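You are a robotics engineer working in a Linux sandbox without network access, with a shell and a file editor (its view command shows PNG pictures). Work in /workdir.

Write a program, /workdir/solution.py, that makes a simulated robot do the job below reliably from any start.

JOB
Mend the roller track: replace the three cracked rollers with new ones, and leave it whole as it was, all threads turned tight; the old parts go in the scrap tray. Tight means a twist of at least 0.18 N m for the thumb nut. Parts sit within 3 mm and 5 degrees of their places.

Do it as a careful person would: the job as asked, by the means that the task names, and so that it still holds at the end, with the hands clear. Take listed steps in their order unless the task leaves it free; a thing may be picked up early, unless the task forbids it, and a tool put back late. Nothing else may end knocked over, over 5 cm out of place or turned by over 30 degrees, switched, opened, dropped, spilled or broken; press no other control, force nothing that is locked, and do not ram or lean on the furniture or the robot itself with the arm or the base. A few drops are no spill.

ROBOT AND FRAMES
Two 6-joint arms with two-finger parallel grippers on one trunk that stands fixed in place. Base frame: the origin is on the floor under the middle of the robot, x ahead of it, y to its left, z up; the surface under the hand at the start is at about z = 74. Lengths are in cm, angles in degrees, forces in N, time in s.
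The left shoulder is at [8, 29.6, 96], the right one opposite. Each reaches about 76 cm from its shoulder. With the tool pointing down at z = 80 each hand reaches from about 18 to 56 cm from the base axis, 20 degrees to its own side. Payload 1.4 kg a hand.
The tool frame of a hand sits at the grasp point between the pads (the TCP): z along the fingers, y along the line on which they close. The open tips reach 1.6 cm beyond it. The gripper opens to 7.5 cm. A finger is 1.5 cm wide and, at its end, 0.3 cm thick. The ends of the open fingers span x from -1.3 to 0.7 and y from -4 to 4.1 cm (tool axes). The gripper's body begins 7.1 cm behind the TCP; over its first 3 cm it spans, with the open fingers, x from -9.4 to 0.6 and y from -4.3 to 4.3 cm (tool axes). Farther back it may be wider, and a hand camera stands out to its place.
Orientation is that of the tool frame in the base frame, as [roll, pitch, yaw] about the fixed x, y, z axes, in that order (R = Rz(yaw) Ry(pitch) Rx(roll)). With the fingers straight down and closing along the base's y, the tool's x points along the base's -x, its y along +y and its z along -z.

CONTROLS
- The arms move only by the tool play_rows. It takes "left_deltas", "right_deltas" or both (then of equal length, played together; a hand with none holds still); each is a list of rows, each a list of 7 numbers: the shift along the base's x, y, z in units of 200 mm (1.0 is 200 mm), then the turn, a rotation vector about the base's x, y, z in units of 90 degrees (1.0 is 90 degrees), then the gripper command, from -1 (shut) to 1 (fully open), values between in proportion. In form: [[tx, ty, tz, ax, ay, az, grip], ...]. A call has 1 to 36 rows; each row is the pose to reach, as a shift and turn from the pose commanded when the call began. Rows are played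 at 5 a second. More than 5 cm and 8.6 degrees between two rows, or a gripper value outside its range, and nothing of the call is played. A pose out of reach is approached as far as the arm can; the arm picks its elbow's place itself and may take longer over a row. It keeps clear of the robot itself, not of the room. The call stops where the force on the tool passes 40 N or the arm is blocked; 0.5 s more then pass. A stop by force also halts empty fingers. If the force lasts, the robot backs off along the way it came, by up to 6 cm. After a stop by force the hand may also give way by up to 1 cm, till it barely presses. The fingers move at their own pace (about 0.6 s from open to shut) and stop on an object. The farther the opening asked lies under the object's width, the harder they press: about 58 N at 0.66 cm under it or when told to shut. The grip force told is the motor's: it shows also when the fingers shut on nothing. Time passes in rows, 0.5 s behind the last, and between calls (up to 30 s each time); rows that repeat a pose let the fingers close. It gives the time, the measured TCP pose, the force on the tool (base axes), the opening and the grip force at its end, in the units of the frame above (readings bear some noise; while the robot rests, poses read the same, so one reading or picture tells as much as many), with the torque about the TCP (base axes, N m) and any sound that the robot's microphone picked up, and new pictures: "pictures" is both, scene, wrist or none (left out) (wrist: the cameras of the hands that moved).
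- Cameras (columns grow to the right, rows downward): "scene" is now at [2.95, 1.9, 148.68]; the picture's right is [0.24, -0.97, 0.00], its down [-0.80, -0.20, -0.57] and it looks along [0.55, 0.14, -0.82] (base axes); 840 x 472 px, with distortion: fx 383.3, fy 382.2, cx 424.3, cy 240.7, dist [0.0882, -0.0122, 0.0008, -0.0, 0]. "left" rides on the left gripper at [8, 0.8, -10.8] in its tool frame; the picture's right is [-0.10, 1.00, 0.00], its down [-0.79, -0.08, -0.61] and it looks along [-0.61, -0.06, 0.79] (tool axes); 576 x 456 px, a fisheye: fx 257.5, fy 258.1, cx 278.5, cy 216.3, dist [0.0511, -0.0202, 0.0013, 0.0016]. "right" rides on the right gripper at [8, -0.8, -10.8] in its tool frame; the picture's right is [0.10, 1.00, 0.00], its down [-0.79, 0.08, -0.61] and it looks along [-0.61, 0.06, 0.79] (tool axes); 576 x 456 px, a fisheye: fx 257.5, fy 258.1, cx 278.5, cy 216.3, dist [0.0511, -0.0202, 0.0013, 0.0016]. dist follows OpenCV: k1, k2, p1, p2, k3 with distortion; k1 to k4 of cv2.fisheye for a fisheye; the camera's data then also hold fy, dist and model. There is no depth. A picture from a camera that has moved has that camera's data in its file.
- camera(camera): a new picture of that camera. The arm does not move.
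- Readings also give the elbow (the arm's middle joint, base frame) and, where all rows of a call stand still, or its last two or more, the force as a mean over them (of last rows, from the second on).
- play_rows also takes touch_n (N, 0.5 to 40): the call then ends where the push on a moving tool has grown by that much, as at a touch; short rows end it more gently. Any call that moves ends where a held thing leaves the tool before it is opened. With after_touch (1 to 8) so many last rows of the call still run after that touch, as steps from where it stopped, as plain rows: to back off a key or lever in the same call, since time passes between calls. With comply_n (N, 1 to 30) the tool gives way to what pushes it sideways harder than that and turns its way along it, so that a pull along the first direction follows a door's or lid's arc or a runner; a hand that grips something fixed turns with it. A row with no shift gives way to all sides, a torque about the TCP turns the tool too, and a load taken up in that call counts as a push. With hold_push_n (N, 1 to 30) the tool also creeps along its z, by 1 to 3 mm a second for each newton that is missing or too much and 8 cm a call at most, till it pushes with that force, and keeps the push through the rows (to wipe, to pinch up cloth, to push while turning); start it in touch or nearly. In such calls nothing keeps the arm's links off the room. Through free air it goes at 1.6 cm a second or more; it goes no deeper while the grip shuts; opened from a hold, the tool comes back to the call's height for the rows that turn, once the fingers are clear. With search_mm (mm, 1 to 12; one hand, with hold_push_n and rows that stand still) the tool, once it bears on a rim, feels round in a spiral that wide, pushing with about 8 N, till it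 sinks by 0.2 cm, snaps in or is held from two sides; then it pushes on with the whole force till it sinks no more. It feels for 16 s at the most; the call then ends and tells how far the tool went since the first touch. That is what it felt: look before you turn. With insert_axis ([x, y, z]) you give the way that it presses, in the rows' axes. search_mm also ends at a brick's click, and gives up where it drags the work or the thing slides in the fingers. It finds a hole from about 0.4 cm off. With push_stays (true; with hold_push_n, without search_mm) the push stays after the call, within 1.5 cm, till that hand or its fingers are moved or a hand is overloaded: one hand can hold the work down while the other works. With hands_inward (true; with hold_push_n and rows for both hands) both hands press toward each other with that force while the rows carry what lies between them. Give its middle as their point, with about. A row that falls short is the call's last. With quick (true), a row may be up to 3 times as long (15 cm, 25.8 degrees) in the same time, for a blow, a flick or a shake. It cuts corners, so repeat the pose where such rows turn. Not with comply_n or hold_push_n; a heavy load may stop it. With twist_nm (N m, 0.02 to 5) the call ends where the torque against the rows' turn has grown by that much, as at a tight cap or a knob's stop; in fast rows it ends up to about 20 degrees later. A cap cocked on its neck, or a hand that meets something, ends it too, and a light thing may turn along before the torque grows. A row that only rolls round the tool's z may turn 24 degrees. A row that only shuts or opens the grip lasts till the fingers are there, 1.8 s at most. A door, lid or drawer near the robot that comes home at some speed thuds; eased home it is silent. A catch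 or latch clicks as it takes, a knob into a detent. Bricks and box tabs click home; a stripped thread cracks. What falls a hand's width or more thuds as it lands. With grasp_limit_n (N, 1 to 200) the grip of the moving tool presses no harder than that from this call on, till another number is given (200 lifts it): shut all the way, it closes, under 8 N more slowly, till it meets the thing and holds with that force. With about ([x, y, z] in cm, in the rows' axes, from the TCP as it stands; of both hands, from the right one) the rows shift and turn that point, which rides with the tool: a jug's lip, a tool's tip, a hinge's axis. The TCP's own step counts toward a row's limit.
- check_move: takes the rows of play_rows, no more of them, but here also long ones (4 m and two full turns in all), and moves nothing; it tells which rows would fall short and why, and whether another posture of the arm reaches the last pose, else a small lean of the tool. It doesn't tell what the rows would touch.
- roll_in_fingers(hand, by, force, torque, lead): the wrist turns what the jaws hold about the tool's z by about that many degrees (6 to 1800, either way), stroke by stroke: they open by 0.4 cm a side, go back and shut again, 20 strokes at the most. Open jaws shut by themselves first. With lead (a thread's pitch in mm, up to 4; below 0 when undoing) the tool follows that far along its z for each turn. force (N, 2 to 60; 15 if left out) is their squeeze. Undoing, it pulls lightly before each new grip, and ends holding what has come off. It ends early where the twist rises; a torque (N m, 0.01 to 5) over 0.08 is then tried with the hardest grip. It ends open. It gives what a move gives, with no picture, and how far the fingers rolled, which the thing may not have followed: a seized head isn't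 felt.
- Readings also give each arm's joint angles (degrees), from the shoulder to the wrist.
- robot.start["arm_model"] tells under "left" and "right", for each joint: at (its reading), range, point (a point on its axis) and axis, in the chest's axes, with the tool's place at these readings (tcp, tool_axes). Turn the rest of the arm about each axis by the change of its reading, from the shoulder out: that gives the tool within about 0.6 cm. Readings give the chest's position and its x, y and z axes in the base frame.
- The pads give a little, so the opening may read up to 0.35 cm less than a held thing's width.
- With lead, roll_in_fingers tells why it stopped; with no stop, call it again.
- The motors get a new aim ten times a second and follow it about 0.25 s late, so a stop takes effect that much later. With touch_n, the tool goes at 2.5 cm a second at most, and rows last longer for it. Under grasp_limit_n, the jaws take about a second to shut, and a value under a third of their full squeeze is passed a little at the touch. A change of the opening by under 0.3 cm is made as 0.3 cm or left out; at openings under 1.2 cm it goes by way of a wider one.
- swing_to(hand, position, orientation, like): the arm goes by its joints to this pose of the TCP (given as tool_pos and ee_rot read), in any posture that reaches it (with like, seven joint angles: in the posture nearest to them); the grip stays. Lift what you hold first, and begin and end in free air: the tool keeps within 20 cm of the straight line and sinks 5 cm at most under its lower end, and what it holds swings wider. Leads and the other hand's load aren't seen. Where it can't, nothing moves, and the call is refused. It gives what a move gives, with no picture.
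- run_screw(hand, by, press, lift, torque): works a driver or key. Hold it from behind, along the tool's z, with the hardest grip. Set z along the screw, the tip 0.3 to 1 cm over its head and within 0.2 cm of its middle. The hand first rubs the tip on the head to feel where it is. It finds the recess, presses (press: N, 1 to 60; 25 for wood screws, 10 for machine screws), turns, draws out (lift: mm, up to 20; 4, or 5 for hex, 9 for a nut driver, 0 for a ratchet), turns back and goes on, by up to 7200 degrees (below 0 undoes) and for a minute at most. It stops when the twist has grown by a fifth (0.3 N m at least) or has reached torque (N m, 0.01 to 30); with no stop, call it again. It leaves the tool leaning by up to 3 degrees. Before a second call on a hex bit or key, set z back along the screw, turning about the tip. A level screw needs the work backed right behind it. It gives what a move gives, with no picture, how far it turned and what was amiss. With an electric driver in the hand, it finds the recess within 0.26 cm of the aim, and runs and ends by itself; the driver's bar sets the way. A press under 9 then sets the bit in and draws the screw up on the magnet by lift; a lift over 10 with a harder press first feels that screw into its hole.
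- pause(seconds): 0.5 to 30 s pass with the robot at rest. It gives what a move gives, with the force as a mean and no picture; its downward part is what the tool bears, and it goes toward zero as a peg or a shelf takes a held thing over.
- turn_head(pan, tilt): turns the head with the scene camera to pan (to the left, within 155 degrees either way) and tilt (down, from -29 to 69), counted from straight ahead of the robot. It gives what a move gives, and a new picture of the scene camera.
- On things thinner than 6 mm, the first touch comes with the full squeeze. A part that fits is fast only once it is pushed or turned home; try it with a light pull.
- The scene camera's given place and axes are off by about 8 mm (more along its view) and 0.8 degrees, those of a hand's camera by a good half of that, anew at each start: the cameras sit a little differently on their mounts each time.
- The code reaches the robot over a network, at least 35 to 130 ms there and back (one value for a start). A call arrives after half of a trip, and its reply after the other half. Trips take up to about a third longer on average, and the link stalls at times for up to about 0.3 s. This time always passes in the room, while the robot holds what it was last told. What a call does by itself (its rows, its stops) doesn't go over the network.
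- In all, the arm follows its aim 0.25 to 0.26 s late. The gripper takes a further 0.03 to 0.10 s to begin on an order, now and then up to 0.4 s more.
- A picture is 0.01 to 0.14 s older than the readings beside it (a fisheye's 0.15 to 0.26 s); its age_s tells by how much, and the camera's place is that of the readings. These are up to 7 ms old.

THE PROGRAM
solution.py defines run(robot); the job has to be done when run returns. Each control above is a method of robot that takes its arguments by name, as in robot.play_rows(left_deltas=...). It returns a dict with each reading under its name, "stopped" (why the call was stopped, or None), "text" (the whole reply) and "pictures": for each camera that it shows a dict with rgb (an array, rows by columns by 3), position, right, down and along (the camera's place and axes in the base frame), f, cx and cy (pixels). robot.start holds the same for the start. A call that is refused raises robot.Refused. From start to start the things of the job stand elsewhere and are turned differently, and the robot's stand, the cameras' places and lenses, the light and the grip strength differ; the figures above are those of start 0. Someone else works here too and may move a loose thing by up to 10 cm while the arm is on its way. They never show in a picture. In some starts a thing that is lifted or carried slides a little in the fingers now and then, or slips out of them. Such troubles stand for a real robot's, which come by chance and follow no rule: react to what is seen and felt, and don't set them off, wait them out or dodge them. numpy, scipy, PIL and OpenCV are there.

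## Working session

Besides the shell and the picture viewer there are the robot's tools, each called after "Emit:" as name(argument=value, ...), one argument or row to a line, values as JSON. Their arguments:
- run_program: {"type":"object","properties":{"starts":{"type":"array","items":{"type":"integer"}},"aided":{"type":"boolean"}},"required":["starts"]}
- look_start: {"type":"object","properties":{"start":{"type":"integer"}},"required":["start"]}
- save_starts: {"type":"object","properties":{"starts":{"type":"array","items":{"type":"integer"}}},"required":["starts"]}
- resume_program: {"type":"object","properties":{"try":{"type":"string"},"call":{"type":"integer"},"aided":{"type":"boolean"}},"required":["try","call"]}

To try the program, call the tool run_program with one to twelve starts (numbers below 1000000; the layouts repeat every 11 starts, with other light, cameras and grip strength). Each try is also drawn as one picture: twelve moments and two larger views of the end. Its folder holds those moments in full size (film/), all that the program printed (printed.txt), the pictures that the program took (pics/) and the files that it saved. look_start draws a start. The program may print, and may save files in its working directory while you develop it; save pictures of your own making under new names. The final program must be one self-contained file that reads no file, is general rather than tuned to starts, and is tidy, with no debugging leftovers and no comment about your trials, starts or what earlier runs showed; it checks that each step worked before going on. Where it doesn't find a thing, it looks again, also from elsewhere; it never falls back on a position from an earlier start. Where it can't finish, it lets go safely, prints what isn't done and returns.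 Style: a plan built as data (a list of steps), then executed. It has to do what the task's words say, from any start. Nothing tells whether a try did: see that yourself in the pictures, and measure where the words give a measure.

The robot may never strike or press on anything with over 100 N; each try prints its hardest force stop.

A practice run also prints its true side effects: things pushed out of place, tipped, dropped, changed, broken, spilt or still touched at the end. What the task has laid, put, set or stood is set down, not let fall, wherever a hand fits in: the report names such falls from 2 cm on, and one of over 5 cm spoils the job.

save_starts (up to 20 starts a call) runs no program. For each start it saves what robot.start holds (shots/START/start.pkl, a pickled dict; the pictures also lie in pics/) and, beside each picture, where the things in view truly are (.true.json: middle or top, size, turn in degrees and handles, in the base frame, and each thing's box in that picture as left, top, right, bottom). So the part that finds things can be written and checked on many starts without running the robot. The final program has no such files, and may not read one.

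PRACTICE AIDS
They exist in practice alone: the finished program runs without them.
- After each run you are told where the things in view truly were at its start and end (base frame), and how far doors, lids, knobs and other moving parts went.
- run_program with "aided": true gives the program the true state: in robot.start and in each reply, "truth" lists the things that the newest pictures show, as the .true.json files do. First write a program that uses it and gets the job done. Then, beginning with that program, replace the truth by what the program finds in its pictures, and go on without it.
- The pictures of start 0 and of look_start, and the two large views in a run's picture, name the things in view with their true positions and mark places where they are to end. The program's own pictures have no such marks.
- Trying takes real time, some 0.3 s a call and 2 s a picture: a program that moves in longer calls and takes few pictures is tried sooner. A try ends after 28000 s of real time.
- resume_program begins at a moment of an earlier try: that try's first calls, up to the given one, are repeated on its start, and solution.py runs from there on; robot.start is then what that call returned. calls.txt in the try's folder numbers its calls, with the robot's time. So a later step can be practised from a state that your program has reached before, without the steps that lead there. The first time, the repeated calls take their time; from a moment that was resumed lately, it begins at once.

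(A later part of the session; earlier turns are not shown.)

```bash
cd /workdir && cat src/e_bench.py src/f_hands.py
```

```text
# ---------------------------------------------------------------- where things are

ASIDE = hand_pose((27, 45, 99))
CARRY, CLEAR = TABLE + 11.5, TABLE + 9.0  # least heights of the tool and of its load on their way
NUDGES = [(0, 0, 0), (1, 0, 0), (-1, 0, 0), (0, 1, 0), (0, -1, 0)]  # other places from which a fit may begin


class Bench:
    """Keeps the places of the track and of the parts up to date from the pictures."""

    def __init__(self, robot):
        self.robot, self.arm = robot, Arm(robot, "left")
        self.track = self.ground = self.held = None
        self.nut, self.bar, self.tray = Nut(on_stud(0, 0)), Bar(BAR_SEAT), Tray()
        self.rollers = [Roller("blue", in_slot(slot)) for slot in SLOTS]
        self.scene_fix = np.eye(4)

    def roller_in(self, slot):
        return next((r for r in self.rollers if r.seat is not None and r.seat[1, 3] == slot), None)

    def spare_roller(self):
        """A sound roller that has no seat; one that lies on the track comes before any other."""
        return min((r for r in self.rollers if r.seat is None and not r.cracked), default=None,
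                   key=lambda r: np.inf if r.T is None else np.linalg.norm((r.T - self.track)[:2, 3]))

    def place_of(self, part):
        if part is self.held:
            return self.arm.tool @ part.in_hand
        return part.T if part.seat is None else self.track @ part.seat

    def held_in_track(self):
        return inv(self.track) @ self.place_of(self.held)

    def unseat(self, part):
        part.T, part.seat = self.place_of(part), None

    def track_shapes(self, without=None):
        fitted = [p for p in (self.nut, self.bar, *self.rollers) if p.seat is not None and p is not without]
        return sum((part.fitted_shapes() for part in fitted), frame_shapes(self.bar.seat is None))

    def load(self):
        return [(self.held.shapes, self.place_of(self.held))] if self.held else []

    def is_on_table(self, part):
        return (part.T - self.track)[2, 3] < part.heights[0] + 1.0 and not self.in_tray(part.T)

    def in_tray(self, T):
        if self.tray.T is None:
            return False
        return bool((np.abs((inv(self.tray.T) @ T)[:3, 3]) < (6, 6, 3.5)).all())

    # ------------------------------------------------------------ the track

    def scene(self):
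        view = View(self.robot.camera(camera="scene")["pictures"]["scene"])
        view.place = self.scene_fix @ view.place
        return view

    def fit_track(self, view):
        return Fit(view, self.track_shapes(), self.track, (1.5, 1.5, 1, 3, 3, 4), self.load())

    def catch_track(self, view, guesses):
        """Like fit_track, for guesses that may be some centimetres off."""
        return max((Fit(view, self.track_shapes(), guess, (3, 3, 1.5, 5, 5, 8), self.load(), WIDE,
                        begin=guess @ pose(1.8 * np.array(nudge)))
                    for guess in (levelled(T, TABLE) for T in guesses) for nudge in NUDGES),
                   key=lambda fit: fit.count)

    def observe(self):
        """Looks at what the hand holds, and at the track."""
        view = self.arm.look()
        if self.held:
            self.see_held()
        fit = self.fit_track(view)
        if fit.share < 0.6:
            fit = max(fit, self.catch_track(view, [self.track]), key=lambda fit: fit.share)
        if fit.share < 0.45:
            raise Trouble("the track is not where it was")
        self.track = fit.T

    def sits_well(self, part):
        """Whether the last picture shows a fitted part in its seat."""
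        seat, others = self.track @ part.seat, [(self.track_shapes(part), self.track)]
        if self.bar.seat is None:
            others.append((self.bar.shapes, self.place_of(self.bar)))
        fit = Fit(self.arm.look(), part.shapes, seat, np.minimum(part.spread, (0.5, 0.5, 0.5, 2, 2, 2)),
                  others, (6, 4, 3, 2, 2))
        off = np.abs(apply(inv(seat) @ fit.T, part.corners()) - part.corners()).max()
        note("sits", part.name, part.seat[1, 3], fit.share, fit.count, off)
        return fit.share > 0.5 and off < 0.55

    # ------------------------------------------------------------ the parts

    def see_held(self):
        """Notes how the held part lies in the fingers; tells whether the picture shows it."""
        part = self.held
        if self.arm.width < part.width - 0.7:
            raise Trouble(f"the {part.name} has slipped out")
        view, expected, others = self.arm.look(), self.place_of(part), [(self.track_shapes(), self.track)]
        for give, reaches, least in ((1, NEAR, 0.5), (2, WIDE, 0.65)):
            fit = Fit(view, part.shapes, expected, give * np.array(part.slide), others, reaches, 0.3)
            if part.is_shown(fit, least):
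                part.in_hand = inv(self.arm.tool) @ fit.T
                return True
        note("held unseen", part.name, fit.share, fit.firm, fit.count)
        return False

    def match(self, part, guess, reaches, nudge=(0, 0, 0)):
        spread = np.add(part.spread, (0, 0, 0, 0, 0, 20 * abs(guess[2, 0])))  # on its side it may face any way
        return Fit(self.arm.look(), part.shapes, guess, spread,
                   [(self.track_shapes(part), self.track)] + self.load(), part.coarse * np.array(reaches),
                   0.3, pose(nudge) @ guess, levelled(guess))

    def see(self, part):
        """Looks at a part that is about where it is expected, and gives its pose."""
        if part.seat is not None:
            self.observe()
            return self.place_of(part)
        fits = [self.match(part, part.T, WIDE[3:])]
        if min(fits[0].share, fits[0].firm) < 0.65:
            fits += [self.match(part, part.T, WIDE[2:], nudge) for nudge in NUDGES]
        fit = max(fits, key=lambda fit: fit.share + fit.firm)
        if not part.is_shown(fit, 0.45):
            note("unseen", part.name, fit.share, fit.firm, fit.count)
            raise Trouble(f"the {part.name} is not where it was")
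        part.T = fit.T
        return part.T

    def is_another(self, part, T, view):
        """Whether what is seen at T is a like thing that is known to be there, or is where the part cannot lie."""
        if not (22 < T[0, 3] < 64 and -30 < T[1, 3] < 64 and -1.5 < T[2, 3] - TABLE < 10.5):
            return True
        if self.track is None:
            return False
        there = (inv(self.track) @ T)[:3, 3]
        beyond = (np.abs(there[:2]) - (RAIL, RAIL_LENGTH / 2)).max()
        if part in (self.nut, self.bar) and (beyond > 2.5 if there[2] > 3.8 else beyond < 0):
            return True
        twins = [self.place_of(r)[:3, 3] for r in self.rollers
                 if r.seat is not None and r is not part and r.name == part.name]
        twins += [apply(self.track, (RAIL, 0, z)) for kind, z in ((self.bar, 5.4), (self.nut, 7.3)) if part is kind]
        eye = view.place[:3, 3]
        in_line = any(np.linalg.norm(np.cross(unit(T[:3, 3] - eye), twin - eye)) < 1.4 for twin in twins)
        return in_line or (part.name == "cracked roller" and self.in_tray(T))

    def search(self, part, view, heights):
        """Level poses at which a picture shows something like the part, those near its last place first."""
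        yaws = [0] if part is self.nut else np.arange(-90, 90, 3)
        found = [T for height in heights for T in TopView(view, TABLE + height).search(part.pattern, yaws)
                 if not self.is_another(part, T, view)]
        last = self.place_of(part)
        return found if last is None else sorted(found, key=lambda T: np.linalg.norm((T - last)[:2, 3]))

    def open_seats(self, part):
        return {self.nut: [on_stud(THREAD_LENGTH, 0)], self.bar: [BAR_SEAT], self.tray: []}.get(
            part, [in_slot(slot) for slot in SLOTS if not self.roller_in(slot)])

    def note_seat(self, part):
        """Notes it if a part that was thought to be loose is in a seat of the track."""
        there = inv(self.track) @ part.T
        for seat in self.open_seats(part):
            square = part is self.nut or abs(there[0, 0]) > np.cos(np.radians(2.5))
            if square and (np.abs((there - seat)[:3, 3]) < (0.6, 0.6, 1.2 if part is self.nut else 0.4)).all():
                part.seat = seat

    def trials(self, part, guess):
        """Fits of a part to the hand's picture, in batches from the likely to the far-fetched."""
        view = self.arm.look()

        def lying_at(places, lies):
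            poses = [self.track @ levelled(inv(self.track) @ T, 0) @ lie for T in places for lie in lies]
            return [self.match(part, T, WIDE[1:]) for T in poses if not self.is_another(part, T, view)]

        # The nut looks much the same on its head, so its other ways of lying are always tried.
        if part is not self.nut and not part.has_fallen_over(guess):
            yield [self.match(part, guess, WIDE[3:])]
        track = self.fit_track(view)
        if track.share > 0.75 and track.count > 150:
            self.track = track.T
        fits = [self.match(part, guess, WIDE[2:], 1.3 * np.array(nudge)) for nudge in NUDGES]
        seats = [self.track @ seat for seat in self.open_seats(part)]
        fits += [self.match(part, seat, WIDE[2:]) for seat in seats] + lying_at([guess] + seats, part.lies)
        for height in {lie[2, 3] for lie in part.lies}:
            fits += lying_at(self.search(part, view, [height])[:4], [lie for lie in part.lies if lie[2, 3] == height])
        yield fits
        steps = np.arange(-3.2, 3.3, 1.6)
        yield lying_at([pose((dx, dy, 0)) @ guess for dx in steps for dy in steps], part.lies)

    def spot(self, part, guess):
        """Makes out a part in the hand's picture, at the guess or anywhere round it."""
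        def doubt(fit):
            return (0.03 * np.linalg.norm((fit.T - guess)[:2, 3]) - fit.share - fit.firm
                    + np.interp(slope_of(fit.T), (40, 90, 180), (0, 0.35, 0.1)))

        fits, best = [], None
        for batch in self.trials(part, guess):
            fits += [fit for fit in batch if part.is_shown(fit, 0.7 if 40 < slope_of(fit.T) < 135 else 0.6)
                     and fit.count > part.points and not self.is_another(part, fit.T, self.arm.look())]
            best = min(fits, key=doubt, default=None)
            if best and min(best.share, best.firm) > 0.7:
                break
        note("spot", part.name, best and (round(best.share, 2), round(best.firm, 2), best.count, twist_of(best.T), np.linalg.norm((best.T - guess)[:2, 3]).round(1)), len(fits))
        if best:
            part.T = best.T
            self.note_seat(part)
        return bool(best)

    # ------------------------------------------------------------ room

    def aloft(self, hand):
        """That pose of the hand, lifted till it and its load clear all that stands on the table."""
        lack = CARRY - hand[2, 3]
        if self.held:
            lack = max(lack, CLEAR - apply(hand @ self.held.in_hand, self.held.corners())[:, 2].min())
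        return raised(hand, max(lack, 0))

    def gets_to(self, hand):
        return self.arm.reaches(hand) and self.arm.reaches(self.aloft(hand), 5)

    def crowding(self, part, hand):
        """How many points of the open hand at that pose would be in other things than the part."""
        fingers = self.arm.finger_outlines(part.width + 1.5)
        points = apply(raised(hand, -0.2), np.vstack(fingers + [self.arm.BULK]))
        things = [(self.track_shapes(part), self.track)] + [
            (p.shapes, p.T) for p in (self.tray, self.nut, self.bar, *self.rollers)
            if p is not part and p is not self.held and p.seat is None and p.T is not None]
        return sum(int(shape.hides(apply(inv(T), hand[:3, 3] + (0, 0, 500)), apply(inv(T), points)).sum())
                   for shapes, T in things for shape in shapes if shape.solid)

    def best_grip(self, part, T):
        """The part's pose, turned to suit, and a grip on it that is within reach and has room."""
        if part is self.nut and not part.has_fallen_over(T):
            T = flat(*T[:3, 3], yaw_of(self.track))
        ways = [(T, grip) for T, grip in part.ways(T) if self.gets_to(T @ grip)]
        return min(ways, key=lambda way: self.crowding(part, way[0] @ way[1]), default=None)

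    def free_lane(self):
        """Where across the scrap tray the held roller finds most room; of equal places, the outermost."""
        view, across, lanes = self.arm.look(), np.arange(-6.4, 6.5, 0.2), np.arange(-3.9, 3.2, 0.2)
        points = apply(self.tray.T, [(x, y, 0) for y in across for x in np.arange(-7, 1)])
        uv, to = view.project(points), inv(self.place_of(self.held))
        seen = view.usable(uv) & ~self.held.shapes[0].hides(apply(to, view.place[:3, 3]), apply(to, points))
        seen, red = seen.reshape(len(across), -1), view.sample(view.tint["red"], uv).reshape(len(across), -1)
        taken = np.clip(2 * (seen * (1 - red)).sum(1) / (seen.sum(1) + 0.01) - 0.7, 0, 1)
        note("tray", "".join(str(min(int(10 * t), 9)) for t in taken))
        return lanes[np.argmin(np.clip(2.6 - np.abs(lanes[:, None] - across), 0, 1) @ taken - 0.05 * np.abs(lanes))]

    def mark_ground(self, part, T, bare):
        ground = self.ground
        under = np.abs(apply(inv(levelled(T)), ground.points)[..., :2]) < np.array(part.size[:2]) / 2 + 1.5
        ground.maps["table"][under.all(2)] = bare

    def free_spot(self, part, attitudes):
        """A place for the held part on the bare table, by choice in front of the track; it is then taken."""
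        ground, yaw = self.ground, yaw_of(self.track)
        room = np.array(part.size[:2]) + (4.5 if part is self.nut else 3)
        wish = apply(self.track, {self.nut: (-18.5, 0, 0), self.bar: (-13.8, 0, 0)}.get(part, (-12, 27, 0)))
        cost = (np.linalg.norm(ground.points - wish, axis=2)
                + 300 * np.maximum(0.97 - ground.score([("table", 0, 0, *room, 1.0)], yaw), 0))
        for cell in np.argsort(cost, axis=None)[:3000:10]:
            for T in (flat(*ground.points.reshape(-1, 3)[cell], yaw) @ attitude for attitude in attitudes):
                hand = T @ inv(part.in_hand)
                if not self.crowding(part, hand) and self.gets_to(hand):
                    self.mark_ground(part, T, 0)
                    return T
        raise Trouble(f"there is no room for the {part.name}")


# ---------------------------------------------------------------- finding, taking and setting down

class Handler(Bench):
    """Moves the hand by what the pictures show."""

    def hand_for(self, T):
        return T @ inv(self.held.in_hand)

    def travel(self, goal, pace=1.0):
        """Goes straight to a near goal; to a far one up, across and down."""
        start, path = self.arm.aim, []
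        if not is_near(raised(start, (goal - start)[2, 3]), goal, 2, 15):
            up, down = ([self.aloft(T)] if self.aloft(T)[2, 3] > T[2, 3] + 0.05 else [] for T in (start, goal))
            front = self.aloft(hand_pose((start + goal)[:3, 3] / 2, (yaw_of(start) + yaw_of(goal)) / 2))
            wide = abs(yaw_of(start) - yaw_of(goal)) > 160  # the wrist cannot turn by way of the rear
            path = up + [front] + down if wide else up + down
        self.arm.settle(*path, goal, pace=pace)

    def steer(self, locate, within, looks=3):
        """Looks and corrects until the tool is at the pose that locate gives."""
        for _ in range(looks):
            goal = locate()
            if is_near(self.arm.tool, goal, within, 6 * within):
                break
            self.travel(goal, 0.6)

    def bring(self, place, within=0.1):
        """Steers the held part to a place in the track."""
        def locate():
            self.observe()
            if not (self.see_held() and self.held_well(1.2)):
                raise Trouble(f"the {self.held.name} has shifted in the fingers")
            return self.hand_for(self.track @ place)
        self.steer(locate, within)

    def push(self, place):
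        """Presses the held part toward a place in the track, and tells where it got to."""
        self.arm.press(self.hand_for(self.track @ place), pace=0.2)
        self.observe()
        return self.held_in_track()

    def lookouts(self):
        """Pictures of the table: from the head with the arm aside, then from the hand above it."""
        self.travel(ASIDE)
        yield self.scene()
        for x, y in ((42, 12), (42, 38), (40, -8), (50, 25), (34, 25)):
            self.travel(hand_pose((x, y, TABLE + 20), 0, 25))
            yield self.arm.look()

    def guesses(self, part):
        if self.place_of(part) is not None:
            yield self.place_of(part)
        for view in self.lookouts():
            yield from self.search(part, view, part.heights)[:3]

    def look_for(self, part):
        """Brings the hand over a part, wherever it now is; tells whether it was found."""
        if part.seat is not None:
            self.travel(self.aloft(self.place_of(part) @ part.grips[0]))
            self.observe()
            if part is self.nut or self.sits_well(part):
                return True
            self.unseat(part)
        for guess in self.guesses(part):
            way = self.best_grip(part, levelled(guess, min(guess[2, 3], TABLE + 7)))
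            if way:
                self.travel(self.aloft(way[0] @ way[1]))
                if self.spot(part, guess):
                    return True
        return False

    def find(self, part):
        """Finds a part, and sets it upright if it has fallen over."""
        for _ in range(5):
            if not self.look_for(part):
                raise Trouble(f"the {part.name} is not to be seen")
            if not part.has_fallen_over(self.place_of(part)):
                return
            self.take(part)
            self.lift()
            self.put_aside()
        raise Trouble(f"the {part.name} does not stay upright")

    def draw_clear(self, part, hand):
        """Draws a part away from what is beside it, with the shut fingertips on its top."""
        arm, across = self.arm, unit(hand[:3, 1] * (1, 1, 0))
        shift = min((3.5 * across, -3.5 * across), key=lambda shift: self.crowding(part, pose(shift) @ hand))
        height = np.ptp(apply(part.T, part.corners())[:, 2])
        tips = pose(turn=np.cross((0, 0, 15), unit(shift))) @ hand_pose((0, 0, 1.6), yaw_of(hand))
        arm.set_jaws(0)
        self.steer(lambda: raised(pose(self.see(part)[:3, 3]) @ tips, height / 2 + 1), 0.2)
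        aim = arm.bearing_down(raised(arm.aim, -1), 4)
        arm.press(aim)
        note("on top", arm.tool[:3, 3], arm.reading("force"))
        arm.press(pose(shift) @ aim)
        note("drawn", arm.tool[:3, 3], arm.reading("force"))
        part.T = pose(shift) @ part.T

    def take(self, part):
        """Grips a part that has been found."""
        arm, grip = self.arm, part.grips[0]
        if part.seat is None:
            way = self.best_grip(part, part.T)
            if way is None:
                raise Trouble(f"the {part.name} is out of reach")
            part.T, grip = way
            note("crowding", self.crowding(part, part.T @ grip))
            if self.crowding(part, part.T @ grip) and self.is_on_table(part):
                self.draw_clear(part, part.T @ grip)
                raise Trouble(f"the {part.name} lay too near something")
        arm.set_jaws(part.width + 1.5)
        self.steer(lambda: raised(self.see(part) @ grip, 3), 0.4)
        self.steer(lambda: self.see(part) @ grip, 0.13, 4)
        note("take", part.name, step_between(arm.tool, self.place_of(part) @ grip))
        arm.set_jaws(0)
        if not -0.6 < arm.width - part.width < 0.25:
            raise Trouble(f"the {part.name} is not between the fingers")
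        self.hold(part)

    def hold(self, part):
        part.T = self.see(part)
        part.in_hand = inv(self.arm.tool) @ part.T
        self.held, part.seat, part.aside = part, None, False
        if self.is_on_table(part):
            self.mark_ground(part, part.T, 1)

    def held_well(self, slack=1.0):
        slid = twist_of(self.held.grips[0] @ self.held.in_hand)
        return bool((np.abs(slid) < slack * np.array(self.held.leeway)).all())

    def lift(self):
        self.arm.move(raised(self.arm.aim, 2.5), pace=0.4)
        self.see_held()

    def lift_to_fit(self):
        """Lifts the part just taken; if that shifts it in the fingers, it goes back for a new grip."""
        hand, proper = self.arm.aim, self.held_well()
        self.lift()
        name = self.held.name
        note("slid", name, twist_of(self.held.grips[0] @ self.held.in_hand))
        if not self.held_well():
            if proper:
                self.arm.press(hand)
                self.see_held()
                self.let_go()
            raise Trouble(f"the {name} has to be gripped anew")

    def let_go(self, seat=None):
        """Opens the fingers and draws them up, in the plane of their pads."""
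        arm, part, across = self.arm, self.held, self.arm.aim[:3, 1]
        part.T, part.seat, self.held = self.place_of(part), seat, None
        arm.set_jaws(arm.width + 1.3)
        arm.move(pose(4.5 * unit((0, 0, 1) - across[2] * across)) @ arm.aim, pace=0.6)

    def lower(self, T):
        """Lowers the held part toward T till it rests; tells how far above T that is."""
        self.travel(raised(self.hand_for(T), 4))
        self.see_held()
        self.arm.press(raised(self.hand_for(T), 1.2), pace=0.5)
        if (self.place_of(self.held) - T)[2, 3] < 2.0:
            self.arm.press(self.arm.bearing_down(self.hand_for(T), 2))
        note("lowered", self.held.name, step_between(T, self.place_of(self.held)), self.arm.reading("force"))
        return (self.place_of(self.held) - T)[2, 3]

    def put_aside(self):
        part = self.held
        fallen = part.has_fallen_over(part.T)
        # A part that comes to rest too high wherever it is tried hangs lower in the fingers than is seen.
        for rest in (0.9, 0.9, 2.5):
            if self.lower(self.free_spot(part, part.righted() if fallen else [lying(part.size[2] / 2)])) < rest:
                break
            self.lift()
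        else:
            raise Trouble(f"something lies where the {part.name} was to go")
        self.let_go()
        if fallen:
            part.T = levelled(part.T, self.track[2, 3] + part.heights[0])
        else:
            self.see(part)
        part.aside = True
```

```bash
cd /workdir && cat src/g_job.py; cat doc.txt; cat x5.py
```

```text
# ---------------------------------------------------------------- the steps

STROKE = (-75, 69)  # yaws of the hand between which it turns the nut
CLIMB = PITCH * (STROKE[1] - STROKE[0]) / 360
TILT = 8.3  # a roller tilted so far clears the near rail and still fits under the far bar
TIGHT = 0.38  # N m as read: well over the 0.18 asked, also after the wrist's own friction
# Where a hole or a slot is sought: twice where it is seen, then round about.
OFFSETS = [(0, 0), (0, 0), (-1, 0), (0, 1), (0, -1), (1, 0), (-1, 1), (1, -1), (-1, -1), (1, 1)]


class Job(Handler):
    def __init__(self, robot):
        super().__init__(robot)
        self.idle_arm = Arm(robot, "right")
        self.surveyed, self.threaded, self.tight = False, True, True
        # Where the pictures place the bar and the nut while the stud centres them.
        self.bar_bias, self.nut_bias = np.zeros(3), np.zeros(3)

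    # ------------------------------------------------------------ taking stock

    def find_track(self):
        """Finds the track from the head, which is turned if need be; gives the picture."""
        self.travel(ASIDE)
        for pan, tilt in ((None, None), (25, 50), (0, 50), (12, 60)):
            if pan is not None:
                self.robot.turn_head(pan=pan, tilt=tilt)
            scene = self.scene()
            guesses = TopView(scene, TABLE + 6).search(TRACK_PATTERN, np.arange(-45, 46, 3), 0.3, 2)
            fit = self.catch_track(scene, guesses) if guesses else None
            note("track in scene", fit and (fit.share, fit.count))
            if fit and fit.share > 0.38:
                self.track = fit.T
                return scene
        raise Trouble("the track is not to be seen")

    def survey(self):
        """Learns how the cameras and the fingers truly sit, and where everything is."""
        arm = self.arm
        self.idle_arm.move(hand_pose((28, -38, 97)))
        for lookout in (hand_pose((42, 32, 104), 0, 65), hand_pose((42, 40, 104), 25, 75), ASIDE):
            arm.move(lookout)
            if arm.find_mount():
                break
        scene = self.find_track()
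        self.rollers = []
        for slot in SLOTS:
            top = scene.project(apply(self.track, [(x, slot, 5.4) for x in np.arange(-5, 6)]))
            colour = "blue" if scene.sample(scene.tint["blue"], top).mean() > 0.5 else "pale"
            self.rollers.append(Roller(colour, in_slot(slot)))
        if sum(roller.cracked for roller in self.rollers) != 3:
            raise Trouble("the three cracked rollers are not told from the others")
        in_scene = self.fit_track(scene).T
        self.track, sightings = levelled(in_scene, TABLE), []
        for at, yaw, lean in (((-10, 0, 15), 0, 10), ((-6, 10, 12), 0, 35), ((-6, -10, 12), 0, 35),
                              ((-RAIL, 0, 13), STROKE[1], 0), ((-RAIL, 0, 13), STROKE[0], 0)):
            arm.settle(self.track @ hand_pose(at, yaw, lean))
            fit = self.catch_track(arm.look(), [self.track])
            note("sighting", fit.share, twist_of(fit.T))
            if fit.share < 0.55 or sightings and np.linalg.norm((fit.T - self.track)[:3, 3]) > 2.5:
                raise Trouble("the track is not where it was")
            sightings.append((arm.tool, fit.T))
            if len(sightings) in (1, 5):
                self.track = arm.find_skew(sightings)
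        fix = self.track @ inv(in_scene)
        self.scene_fix, scene.place, arm.view = fix @ self.scene_fix, fix @ scene.place, None
        self.ground = TopView(scene, TABLE)
        self.tray.T = next(iter(self.search(self.tray, scene, [2.4])), None)
        places = sorted(self.search(Roller("blue"), scene, [2.4])[:3], key=lambda T: T[1, 3])
        self.rollers += [Roller("blue", T=T) for T in (places + [None] * 3)[:3]]
        self.surveyed = True
        note("survey", twist_of(arm.skew), twist_of(self.track), [r.colour for r in self.rollers], [T[:3, 3] for T in places], self.tray.T[:3, 3])

    def far_tip(self):
        """Where the held roller's far axle is in the track."""
        return apply(self.held_in_track(), (AXLE_REACH, 0, 0))

    def is_hooked(self):
        """Whether the hand holds a roller whose far axle is under the far bar."""
        return isinstance(self.held, Roller) and bool((np.abs(self.far_tip() - (8.7, 0, 4.1)) < (1.1, 15, 0.6)).all())

    def get_clear(self):
        """Lifts the hand out of the work; it keeps hold of a part that is free to come along."""
        arm, part = self.arm, self.held
        arm.play([arm.aim] * 2, may_stop=True)
        if part and (arm.width < part.width - 0.7 or self.is_hooked()):
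            self.unseat(part)
            self.held = None
        if not self.held:
            arm.play([arm.aim] * 2, [np.clip(arm.width + 1.2, 3.5, 7.5)] * 2, may_stop=True)
        arm.play(arm.line(self.aloft(raised(arm.aim, 2)), pace=0.4), may_stop=True)

    def take_stock(self):
        """Brings all that is known up to date, before a plan is made."""
        if not self.surveyed:
            self.survey()
            return
        if self.held:
            try:
                self.put_aside()
            except Trouble:
                self.get_clear()
        self.ground = TopView(self.find_track(), TABLE)
        self.track = levelled(self.track, TABLE)
        if self.held:
            self.put_aside()
        if self.bar.seat is None and not self.bar.aside:
            self.look_for(self.bar)
        self.look_over_rollers()

    def look_over_rollers(self):
        """Notes which slots hold a sound roller; tells whether none has left its seat."""
        doubtful = []
        for side in (1, -1):
            self.travel(self.track @ hand_pose((-7, 7.8 * side, 12), 0, 30))
            self.observe()
            for slot in (slot for slot in SLOTS if slot * side > 0):
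                roller, spare = self.roller_in(slot), self.spare_roller()
                if roller and not roller.cracked and not self.sits_well(roller):
                    doubtful.append(roller)
                elif spare and not roller and self.sits_well(Roller("blue", in_slot(slot))):
                    spare.seat = in_slot(slot)
        for roller in doubtful:
            self.look_for(roller)
        return all(roller.seat is not None for roller in doubtful)

    def check_rollers(self):
        if not self.look_over_rollers():
            raise Trouble("a roller is out of its slots")

    # ------------------------------------------------------------ the nut

    def nut_rise(self):
        return (self.nut.seat - on_stud(0, 0))[2, 3]

    def nut_hand(self, rise, yaw):
        return self.track @ on_stud(rise, yaw) @ self.nut.grips[0]

    def swing(self, rise, begin, end, climb=0.0, step=8.0):
        """Rows that turn the hand round the stud."""
        count = int(np.ceil(abs(end - begin) / step))
        return self.arm.line(self.nut_hand(rise, begin)) + [
            self.nut_hand(rise + climb * t, begin + (end - begin) * t) for t in np.arange(1, count + 1) / count]

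    def grip_nut(self, yaw):
        self.nut.seat = seat = on_stud(self.nut_rise(), yaw)
        self.find(self.nut)
        self.take(self.nut)
        self.held, self.nut.seat = None, seat

    def regrip_nut(self, begin, end, look):
        arm, rise = self.arm, self.nut_rise()
        arm.set_jaws(4.3)
        path = self.swing(rise, begin, end)
        arm.play(path + arm.shiver(path[-1]))
        self.nut.seat = on_stud(rise, end)
        if look:
            self.steer(lambda: self.see(self.nut) @ self.nut.grips[0], 0.15, 2)
        arm.set_jaws(0)
        if abs(arm.width - self.nut.width) > 0.4:
            self.unseat(self.nut)
            raise Trouble("the thumb nut is not between the fingers")

    def comes_off(self, hand):
        """A light pull on the nut, from that pose of the hand; it is undone if the thread holds."""
        low = self.arm.tool[2, 3]
        self.arm.move(raised(hand, 1.3))
        note("pull", self.arm.tool[2, 3] - low, self.arm.reading("force"))
        if self.arm.tool[2, 3] - low > 0.3:
            return True
        self.arm.move(hand)
        return False

    def unscrew_nut(self):
        """Turns the nut back stroke by stroke, and ends holding it just over the stud."""
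        (begin, end), self.tight = STROKE, False
        self.grip_nut(begin)
        for stroke in range(1, 25):
            self.arm.play(self.swing(self.nut_rise(), begin, end, CLIMB))
            self.nut.seat = seat = on_stud(min(self.nut_rise() + CLIMB, THREAD_LENGTH), end)
            if self.nut_rise() > THREAD_LENGTH - 0.12:
                self.hold(self.nut)
                self.see_held()
                self.nut_bias = np.clip((self.held_in_track() - seat)[:3, 3], -0.25, 0.25)
                note("nut bias", stroke, self.nut_bias)
                if self.comes_off(self.track @ seat @ self.nut.grips[0]):
                    self.threaded = False
                    return
                self.held, self.nut.seat = None, seat
            self.regrip_nut(end, begin, stroke % 4 == 0)
        raise Trouble("the thumb nut does not come off")

    def remove_nut(self):
        """Takes the nut off and lays it on the table."""
        if self.nut.seat is None:
            self.find(self.nut)
        if self.nut.seat is None:
            self.take(self.nut)
        else:
            self.unscrew_nut()
        self.lift()
        self.put_aside()

    def start_nut(self):
        """Sets the nut on the stud and turns it till the thread holds against a pull."""
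        arm, (end, begin), rests = self.arm, STROKE, STUD_TOP - 6.2
        self.find(self.nut)
        if self.nut.seat is None:
            self.take(self.nut)
            self.lift_to_fit()
        else:
            self.unscrew_nut()
        self.travel(self.hand_for(self.track @ on_stud(2.4, begin)))
        for dx, dy in OFFSETS[:6]:
            shift = pose(self.nut_bias + (0.2 * dx, 0.2 * dy, 0))
            self.bring(shift @ on_stud(rests + 0.45, begin))
            arm.rub(self.hand_for(self.track @ shift @ on_stud(rests - 0.15, begin)))
            note("nut rubbed", (self.held_in_track() - on_stud(0, 0))[:3, 3], arm.reading("force"))
            hands = [self.hand_for(self.track @ on_stud(THREAD_LENGTH, yaw)) for yaw in np.linspace(begin, end, 21)]
            arm.play(arm.line(arm.bearing_down(hands[0], 2.5))
                     + [stepped(T, step_between(hands[0], arm.bearing_down(hands[0], 2.5))) for T in hands[1:]])
            note("nut turned", (self.held_in_track() - on_stud(0, 0))[:3, 3], arm.reading("force"))
            if not self.comes_off(hands[-1]):
                self.held, self.nut.seat, self.threaded = None, on_stud(THREAD_LENGTH - CLIMB, end), True
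                return
            arm.settle(raised(hands[-1], 1.6), raised(hands[0], 1.6))
        raise Trouble("the thumb nut does not take the thread")

    def tighten_nut(self):
        """Runs the nut down stroke by stroke till it takes the full twist."""
        arm, (end, begin) = self.arm, STROKE
        if arm.opening > 0:
            self.grip_nut(begin)
        else:
            self.regrip_nut(end, begin, True)
        for stroke in range(1, 31):
            rise = self.nut_rise()
            step, twist = (8, 0.4) if rise > 0.15 else (4.2, 0.28)
            free = arm.play(self.swing(rise - 0.1, begin, end, -CLIMB, step), may_stop=True, twist_nm=twist)
            yaw = end if free else yaw_of(inv(self.track) @ arm.tool @ inv(self.nut.grips[0])) - 90
            self.nut.seat = on_stud(max(rise - CLIMB * (begin - yaw) / (begin - end), 0), yaw)
            self.regrip_nut(yaw, begin, stroke % 4 == 0 or not free)
            if (not free or rise == 0) and self.twist_home():
                break
        else:
            raise Trouble("the thumb nut does not get tight")
        rise = self.nut_rise()
        note("tight after", stroke, rise)
        arm.set_jaws(4.3)
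        arm.move(raised(arm.aim, 5), pace=0.6)
        if rise > 0.3:
            self.unscrew_nut()
            raise Trouble("the thumb nut binds before it is down")
        self.nut.seat, self.tight = on_stud(0, 0), True

    def twist_home(self):
        """Turns the nut on by small steps while reading the twist; tells whether it is tight."""
        twists = []
        for yaw in STROKE[1] - np.arange(3, 46, 3):
            self.arm.play([self.nut_hand(self.nut_rise(), yaw)] * 3)
            twists.append(self.arm.reading("moment")[2])
            if np.mean(twists[-2:]) > TIGHT:
                break
        note("twists", np.array(twists))
        if np.mean(sorted(twists)[-2:]) > 0.8 * TIGHT:
            return True
        self.nut.seat = on_stud(max(self.nut_rise() - PITCH * (STROKE[1] - yaw) / 360, 0), yaw)
        self.regrip_nut(yaw, STROKE[1], True)
        return False

    # ------------------------------------------------------------ the bar

    def remove_bar(self):
        """Lifts the bar off its stud and lays it on the table."""
        self.find(self.bar)
        if self.bar.aside:
            return
        seated = self.bar.seat is not None
        self.take(self.bar)
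        if seated:
            self.see_held()
            height = (self.held_in_track() - BAR_SEAT)[2, 3]
            self.push(raised(BAR_SEAT, 1.1))
            guided = self.push(raised(BAR_SEAT, 2.1)) - BAR_SEAT
            self.bar_bias = np.clip((*guided[:2, 3], height), -0.25, 0.25)
            note("bar bias", self.bar_bias, guided[2, 3])
            if guided[2, 3] < 1.2:
                self.push(BAR_SEAT)
                raise Trouble("the guide bar does not come up")
        self.lift()
        self.put_aside()

    def seat_bar(self):
        """Feels the bar onto its stud and presses it down on the rail."""
        arm, seat, rests = self.arm, pose(self.bar_bias) @ BAR_SEAT, STUD_TOP - RAIL_TOP
        self.find(self.bar)
        if self.bar.seat is not None:
            return
        self.take(self.bar)
        self.lift_to_fit()
        self.travel(self.hand_for(self.track @ raised(seat, rests + 1.3)))
        for dx, dy in OFFSETS:
            place = pose((0.2 * dx, 0.2 * dy, rests)) @ seat
            self.bring(raised(place, 0.45))
            arm.rub(self.hand_for(self.track @ place))
            note("bar rubbed", (self.held_in_track() - seat)[:3, 3], arm.reading("force"))
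            arm.press(arm.bearing_down(self.hand_for(self.track @ place), 3.5))
            self.observe()
            note("bar pressed", twist_of(inv(seat) @ self.held_in_track()), arm.reading("force"))
            if (self.held_in_track() - place)[2, 3] < -0.35:
                break
            arm.settle(self.hand_for(self.track @ raised(place, 0.8)), pace=0.4)
        else:
            raise Trouble("the guide bar does not find the stud")
        for yaw in (0, 0.8, -0.8, 1.5, -1.5):
            if self.push(raised(seat, 0.7) @ pose(turn=(0, 0, yaw)))[2, 3] < seat[2, 3] + 1.15:
                break
            self.push(raised(seat, 1.9) @ pose(turn=(0, 0, yaw)))
        note("bar on pins", yaw)
        for yaw in (0, 1.2, -1.2, 2.2, -2.2):
            got = inv(seat) @ self.push(raised(seat, -0.6) @ pose(turn=(0, 0, yaw)))
            note("bar down", yaw, twist_of(got), arm.reading("force"))
            if got[2, 3] < 0.35:
                break
        else:
            arm.move(self.hand_for(self.track @ raised(seat, rests + 1.3)), pace=0.3)
            raise Trouble("the guide bar does not go down")
        self.let_go(BAR_SEAT)
        self.find(self.bar)
        if self.bar.seat is None:
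            raise Trouble("the guide bar is not in its seat")

    # ------------------------------------------------------------ the rollers

    def work_free(self):
        """Tilts a roller that is held in the track and draws its far axle from under the bar."""
        tip = self.far_tip()
        if self.is_hooked():
            slot = min(SLOTS, key=lambda slot: abs(slot - tip[1]))
            for place in ((8.85, 4.03, 4), (8.8, 4.05, TILT), (8.0, 4.15, TILT), (6.7, 4.3, TILT)):
                self.push(in_slot(slot, *place))
                note("draw", self.far_tip(), self.arm.reading("force"))
            if self.is_hooked():
                raise Trouble("the roller does not come out")
        elif (np.abs(tip - (7.5, 0, 2)) < (1, 16, 2)).all():
            self.arm.press(self.track @ pose((-0.8, 0, 0.4)) @ inv(self.track) @ self.arm.aim)

    def scrap_roller(self, roller):
        """Takes a cracked roller from wherever it is and lays it in the scrap tray."""
        fell_in = roller.seat is None and self.in_tray(levelled(roller.T, TABLE + 2))
        if not self.look_for(roller):
            if not fell_in:
                raise Trouble("the cracked roller is not to be seen")
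            self.rollers.remove(roller)
            return
        self.take(roller)
        self.work_free()
        self.lift()
        # A roller that comes to rest against another settles beside it when it is let go.
        for rest in (0.9, 0.9, 2.0, 2.0, 3.0):
            self.find(self.tray)
            self.tray.T = (self.best_grip(self.tray, self.tray.T) or [self.tray.T])[0]
            lane = self.free_lane()
            places = [self.tray.T @ pose((-0.5, lane, 0), (roll, 0, 0)) for roll in (-12, -20, -30)]
            place = next((T for T in places if self.arm.reaches(self.aloft(self.hand_for(T)), 20)), None)
            if place is None:
                raise Trouble("the scrap tray is out of reach")
            note("lane", (inv(self.tray.T) @ place)[1, 3])
            if self.lower(place) < rest:
                self.let_go()
                self.rollers.remove(roller)
                return
        raise Trouble("there is no room in the scrap tray")

    def fit_roller(self, slot):
        """Takes a sound roller, hooks its far axle under the far bar and lays it in its slots."""
        arm, roller = self.arm, self.spare_roller()
        self.find(roller)
        if roller.seat is not None:
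            raise Trouble("the roller is in a seat already")
        self.take(roller)
        self.work_free()
        self.lift_to_fit()
        self.travel(self.hand_for(self.track @ in_slot(slot, 6.6, 7.5, TILT)))
        for side, lift in OFFSETS:
            y, z = slot + 0.17 * side, 4.55 + 0.2 * lift
            self.bring(in_slot(y, 7.2, z, TILT))
            note("before", apply(self.held_in_track(), (AXLE_REACH, 0, 0)), turn_of(self.held_in_track()))
            sweep = [in_slot(y + 0.3 * np.sin(k * np.pi / 3), min(7.3 + 0.3 * k, 8.5), z - 0.03 * k, TILT)
                     for k in range(1, 13)]
            arm.play([self.hand_for(self.track @ place) for place in sweep])
            self.push(in_slot(y, 8.7, z - 0.3, TILT))
            tip = self.far_tip()
            note("pushed", tip, arm.reading("force"))
            if tip[0] > 8.15 and abs(tip[2] - 4.05) < 0.3:
                break
            arm.settle(self.hand_for(self.track @ in_slot(slot, 7.0, 4.6, TILT)), pace=0.3)
        else:
            self.lift()
            raise Trouble("the axle does not find its slot")
        for place in ((9.3, 4.0, 8), (9.2, 4.0, 4), (8.75, 3.75, -0.3)):
            self.push(in_slot(slot, *place))
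            note("down", self.far_tip(), arm.reading("force"))
        self.let_go(in_slot(slot))
        self.find(roller)
        if roller.seat is None:
            raise Trouble("the roller is not in its slots")

    # ------------------------------------------------------------ the end

    def inspect(self):
        self.travel(self.track @ hand_pose((-9, 0, 14), 0, 20))
        self.observe()
        if not self.sits_well(self.bar):
            print("The guide bar is screwed down, but the last picture leaves a doubt about its seat.")
        self.travel(ASIDE)

    def give_up(self):
        """Sets down what the hand holds, if need be just where it is, and draws back."""
        arm = self.arm
        with suppress(Trouble, self.robot.Refused):
            self.get_clear()
            if self.held:
                self.put_aside()
        with suppress(Trouble, self.robot.Refused):
            if self.held:
                arm.play(arm.line(raised(arm.aim, TABLE - arm.aim[2, 3]), pace=0.3), may_stop=True, touch_n=6)
                self.let_go()
            self.travel(ASIDE)


# ---------------------------------------------------------------- the plan

def make_plan(job):
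    """The steps that are left, as (what, method, arguments)."""
    cracked = [roller for roller in job.rollers if roller.cracked]
    gaps = [slot for slot in SLOTS if job.roller_in(slot) in [None] + cracked]
    plan = [("scrap the loose cracked roller", "scrap_roller", (r,)) for r in cracked if r.seat is None]
    if gaps and not job.nut.aside:
        plan += [("take off the near thumb nut", "remove_nut", ())]
    if gaps and not job.bar.aside:
        plan += [("take off the near guide bar", "remove_bar", ())]
    for slot in sorted(gaps, key=lambda slot: job.roller_in(slot) is not None):
        number = SLOTS.index(slot) + 1
        if job.roller_in(slot):
            plan += [(f"scrap cracked roller {number}", "scrap_roller", (job.roller_in(slot),))]
        plan += [(f"fit a sound roller as number {number}", "fit_roller", (slot,))]
    if gaps or job.bar.aside:
        plan += [("check the rollers", "check_rollers", ())]
    if gaps or job.bar.seat is None:
        plan += [("put the guide bar back", "seat_bar", ())]
    if gaps or job.nut.seat is None or not job.threaded:
        plan += [("start the thumb nut", "start_nut", ())]
    if gaps or not job.tight:
        plan += [("tighten the thumb nut", "tighten_nut", ())]
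    return plan + [("check the rollers once more", "check_rollers", ()),
                   ("look the track over and clear the hand", "inspect", ())]


def run(robot):
    """Works through the plan; gives up after many setbacks, or several at the same step."""
    job, plan, setbacks = Job(robot), [("mend the track", None, ())], []
    while len(setbacks) < 20 and (len(setbacks) < 6 or len(set(setbacks[-6:])) > 1):
        what = "take stock"
        try:
            if setbacks:
                job.get_clear()
            job.take_stock()
            plan = make_plan(job)
            while plan:
                what, method, arguments = plan[0]
                note("STEP", what, job=job, name=method)
                getattr(job, method)(*arguments)
                plan.pop(0)
            print("The track is mended.")
            return
        except (Trouble, robot.Refused) as trouble:
            note("TROUBLE", what, trouble, job=job, name="trouble")
            print(f"Could not {what}: {trouble}")
            setbacks.append(what)
    job.give_up()
    print("Not done:", "; ".join(what for what, _, _ in plan))
"""Mends the roller track with the left arm.

The near thumb nut and guide bar come off. Each cracked roller is tilted, drawn from under the far
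bar and laid in the scrap tray, and a new one goes in the same way. Then the bar goes back and the
nut is turned tight.

All poses come from fitting the things' outlines to the pictures. make_plan lists the steps that are
left and run carries them out; after a step that fails its check, the robot takes stock and plans anew.
"""

def tr(self,part):
    note('truth',[(t['centre'],t['yaw'],t.get('tilt')) for t in P.truth or [] if t['name']==part.name and t['centre'][0]<60])
def fail(self,e):
    note('FAILED',e,[(f.name,f.lineno) for f in traceback.extract_tb(e.__traceback__)[1:]]); self.get_clear()
    if self.held: self.put_aside()
def drops(self,name,places):
    part=getattr(self,name)
    for at,turn in places:
        try:
            self.find(part)
            if name=='bar' and part.seat is not None: self.remove_bar(); self.find(part)
            if name=='nut' and part.seat is not None: self.remove_nut(); self.find(part)
            self.take(part); self.lift()
            self.travel(self.hand_for(self.track@flat(*at,turn[1])@pitched(turn[0])))
            self.arm.set_jaws(6); note('DROPPED',at,turn); self.unseat(self.held); self.held=None; self.get_clear()
            self.ground = TopView(self.find_track(), TABLE); self.track = levelled(self.track, TABLE)
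            tr(self,part); snapshot(self,'dropped')
            self.find(part); note('FOUND',twist_of(inv(self.track)@self.place_of(part))); tr(self,part)
        except (Trouble,P.Refused) as e: fail(self,e)
Job.drops=drops
def checks(self):
    for x,y,yaw,roll in [(-14,0,0,r) for r in (-45,-50,-55,-60,-65)]+[(-18,0,0,-45),(-18,0,0,-50),(-16,10,0,-50),(-16,-8,0,-50),(-16,20,0,-50),(-16,20,0,-60),(-16,10,0,-60),(-5,35,0,-60)]:
        H=self.track@flat(x,y,1.3,yaw)@pitched(roll)@Bar.grips[0]
        row=[*map(float,step_between(self.arm.aim@inv(self.arm.skew),H@inv(self.arm.skew))/np.repeat([20,90],3)),0.]
        r=self.robot.check_move(left_deltas=[row]); note(x,y,roll,H[:3,3],self.arm.reaches(H),r['text'][:300],[k for k in r])
def stop(self): raise SystemError
Job.checks=checks; Job.stop=stop
def flip(self,deg):
    part=self.nut
    self.look_for(part)
    part.ways=lambda T:[(T,inv(T)@hand_pose(apply(T,(0,0,.25)),yaw_of(T)+180,5)@pose((0,0,-1)))]
    try: self.take(part)
    finally: del part.ways
    self.lift(); self.travel(hand_pose(apply(self.track,(-18,-3,3.2)),deg,-36)); self.arm.set_jaws(6); self.unseat(part); self.held=None; self.get_clear()
    self.ground = TopView(self.find_track(), TABLE); self.track = levelled(self.track, TABLE); tr(self,part)
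Job.flip=flip
def once(self,name):
    part=getattr(self,name)
    for _ in range(3):
        try:
            self.find(part); tr(self,part)
            self.take(part); self.lift(); self.put_aside(); note('PUT ASIDE'); tr(self,part); return
        except (Trouble,P.Refused) as e: fail(self,e)
Job.once=once
Job.give_up=stop
Job.start_nut=stop
def adopt(self):
    a=self.arm; a.reply=P.start; a.aim=a.tool; a.opening=a.width; a.view=None
    self.nut.aside=False; self.nut.T=flat(40,14,74.75); self.held=None
    self.get_clear(); self.ground = TopView(self.find_track(), TABLE); self.track = levelled(self.track, TABLE); tr(self,self.nut); snapshot(self,'adopted')
Job.adopt=adopt
def wiggle(self):
    a=self.arm; a.reply=P.start; a.view=None; seat=pose(self.bar_bias)@BAR_SEAT
    a.aim=self.hand_for(self.track@raised(seat,-0.6))
    for yaw in (0, 1.2, -1.2, 2.2, -2.2):
        got = inv(seat) @ self.push(raised(seat, -0.6) @ pose(turn=(0, 0, yaw)))
        note("bar down", yaw, twist_of(got), a.reading("force"), a.reading("moment"))
        if got[2, 3] < 0.35: break
    self.let_go(BAR_SEAT); self.find(self.bar)
Job.wiggle=wiggle
```

```bash
cd /workdir && cat lq; ./lq runs/045_start7 200 | cut -c1-220 | tail -60; cat dev.py
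```

```text
#!/bin/bash
cat runs/$1/log.txt | sed 's/np.float64//g;s/array//g;s/  */ /g;s/, [0-9]*)/)/g' | tr -d "()'" | grep -v -E "sits sound|track in scene|STEP" | cut -c1-${2:-160}
import glob,pickle,sys,json,os
for _f in sorted(glob.glob('/workdir/src/[a-z]_*.py')): exec(open(_f).read())
np.set_printoptions(precision=2,suppress=True,linewidth=170)
def toolpose(r,h='left'):
    T=np.eye(4); T[:3,:3]=Rotation.from_euler('xyz',r[h+'_ee_rot'],degrees=True).as_matrix(); T[:3,3]=r[h+'_tool_pos']; return T
def draw(view,fits,s=2,crop=None,label=None):
    im=(255*np.clip(view.lens['rgb']/max(90,np.percentile(view.lens['rgb'],99.5)),0,1)**.7).astype(np.uint8)[:,:,::-1]
    im=cv2.resize(np.ascontiguousarray(im),None,fx=s,fy=s,interpolation=cv2.INTER_CUBIC)
    for c in cv2.findContours(cv2.resize(view.free,None,fx=s,fy=s,interpolation=0),cv2.RETR_LIST,cv2.CHAIN_APPROX_NONE)[0]: im[c[:,0,1],c[:,0,0]]=(160,160,0)
    for f in fits:
        if not hasattr(f,'last'): continue
        uv,n,miss,clear,col,P=f.last; uv=view.project(apply(f.T,P))
        for p,m,c in zip(uv,miss,clear):
            cv2.circle(im,tuple(np.round(((p+.5)*s-.5)*4).astype(int)),4,(0,255,0) if abs(m)<1.2 and c>.15 else (0,0,255) if c>.15 else (255,0,255),-1,cv2.LINE_AA,2)
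    if crop: x,y,w,h=crop; im=np.ascontiguousarray(im[int(y*s):int((y+h)*s),int(x*s):int((x+w)*s)])
    if label: cv2.putText(im,label,(4,16),0,.55,(0,0,0),3); cv2.putText(im,label,(4,16),0,.55,(0,255,255),1)
    return im
def tile(ims,cols,out='/workdir/tmp/a.png'):
    h=max(i.shape[0] for i in ims); w=max(i.shape[1] for i in ims)
    ims=[np.pad(i,((0,h-i.shape[0]),(0,w-i.shape[1]),(0,0))) for i in ims]
    while len(ims)%cols: ims.append(np.zeros_like(ims[0]))
    cv2.imwrite(out,np.vstack([np.hstack(ims[i:i+cols]) for i in range(0,len(ims),cols)]))
def truth(st):
    return [t for c in ('scene','left','right') for t in json.load(open(f'/workdir/shots/{st}/pics/000_{c}.true.json'))['things']]
import io,zlib
def loads(b):
    class U(pickle.Unpickler):
        def persistent_load(s,x): return None if x=='ROBOT' else globals()[x]
    return U(io.BytesIO(b)).load()
def rundir(r): return glob.glob(f'/workdir/runs/{r}*')[0]
def fits(r): return loads(open(rundir(r)+'/fits.pkl','rb').read())
def picture(r,call,cam='left'):
    cams=[int(l.split()[0]) for l in open(rundir(r)+'/calls.txt') if l.split()[-1] in('camera','turn_head')]
    files=sorted((f for f in glob.glob(rundir(r)+'/pics/*.png') if int(os.path.basename(f).split('_')[0])>0),key=lambda f:int(os.path.basename(f).split('_')[0]))
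    p=files[cams.index(call)-len(cams)][:-4]
    j=json.load(open(p+'.json')); j['rgb']=cv2.imread(p+'.png')[:,:,::-1].copy(); return j
def view_of(r,f):
    v=View(picture(r,f['call'],f['cam'])); v.place=f['place']; v.free=np.frombuffer(zlib.decompress(f['free']),np.uint8).reshape(v.free.shape).copy(); return v
def redo(r,f,v=None): return Fit(v or view_of(r,f),f['shapes'],*f['a'],**f['kw'])
def show(r,calls,cols=2,s=1.5,crop=(40,0,500,330)):
    F,_=fits(r); ims=[]; calls=[min({f['call'] for f in F},key=lambda x:abs(x-c)) for c in calls]
    for c in calls:
        fs=[f for f in F if f['call']==c]; best={}
        for f in fs:
            k=len(f['shapes'])
            if k not in best or f['count']>best[k]['count']: best[k]=f
        v=view_of(r,fs[0]); ims.append(draw(v,[redo(r,f,v) for f in best.values()],s,crop,f"{c} "+' '.join(f"{f['share']:.2f}/{f['count']}" for f in best.values())))
    tile(ims,cols)
def shows(items,cols=3,s=2,crop=(170,110,230,210),pick=lambda f:len(f['shapes'])<6):
    ims=[];cache={}
    for r,c in items:
        F=cache.setdefault(r,None) or fits(r)[0]; cache[r]=F
        c=min({f['call'] for f in F},key=lambda x:abs(x-c))
        f=max((f for f in F if f['call']==c and pick(f)),key=lambda f:f['share']); v=view_of(r,f); q=redo(r,f,v)
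        ims.append(draw(v,[q],s,crop,f"{r[4:]} {c} {q.share:.2f} {q.firm:.2f}"))
    tile(ims,cols)
def note(*a,**k): print('   ',*a,end=' ')cat: runs/runs/045_start7/log.txt: No such file or directory
```

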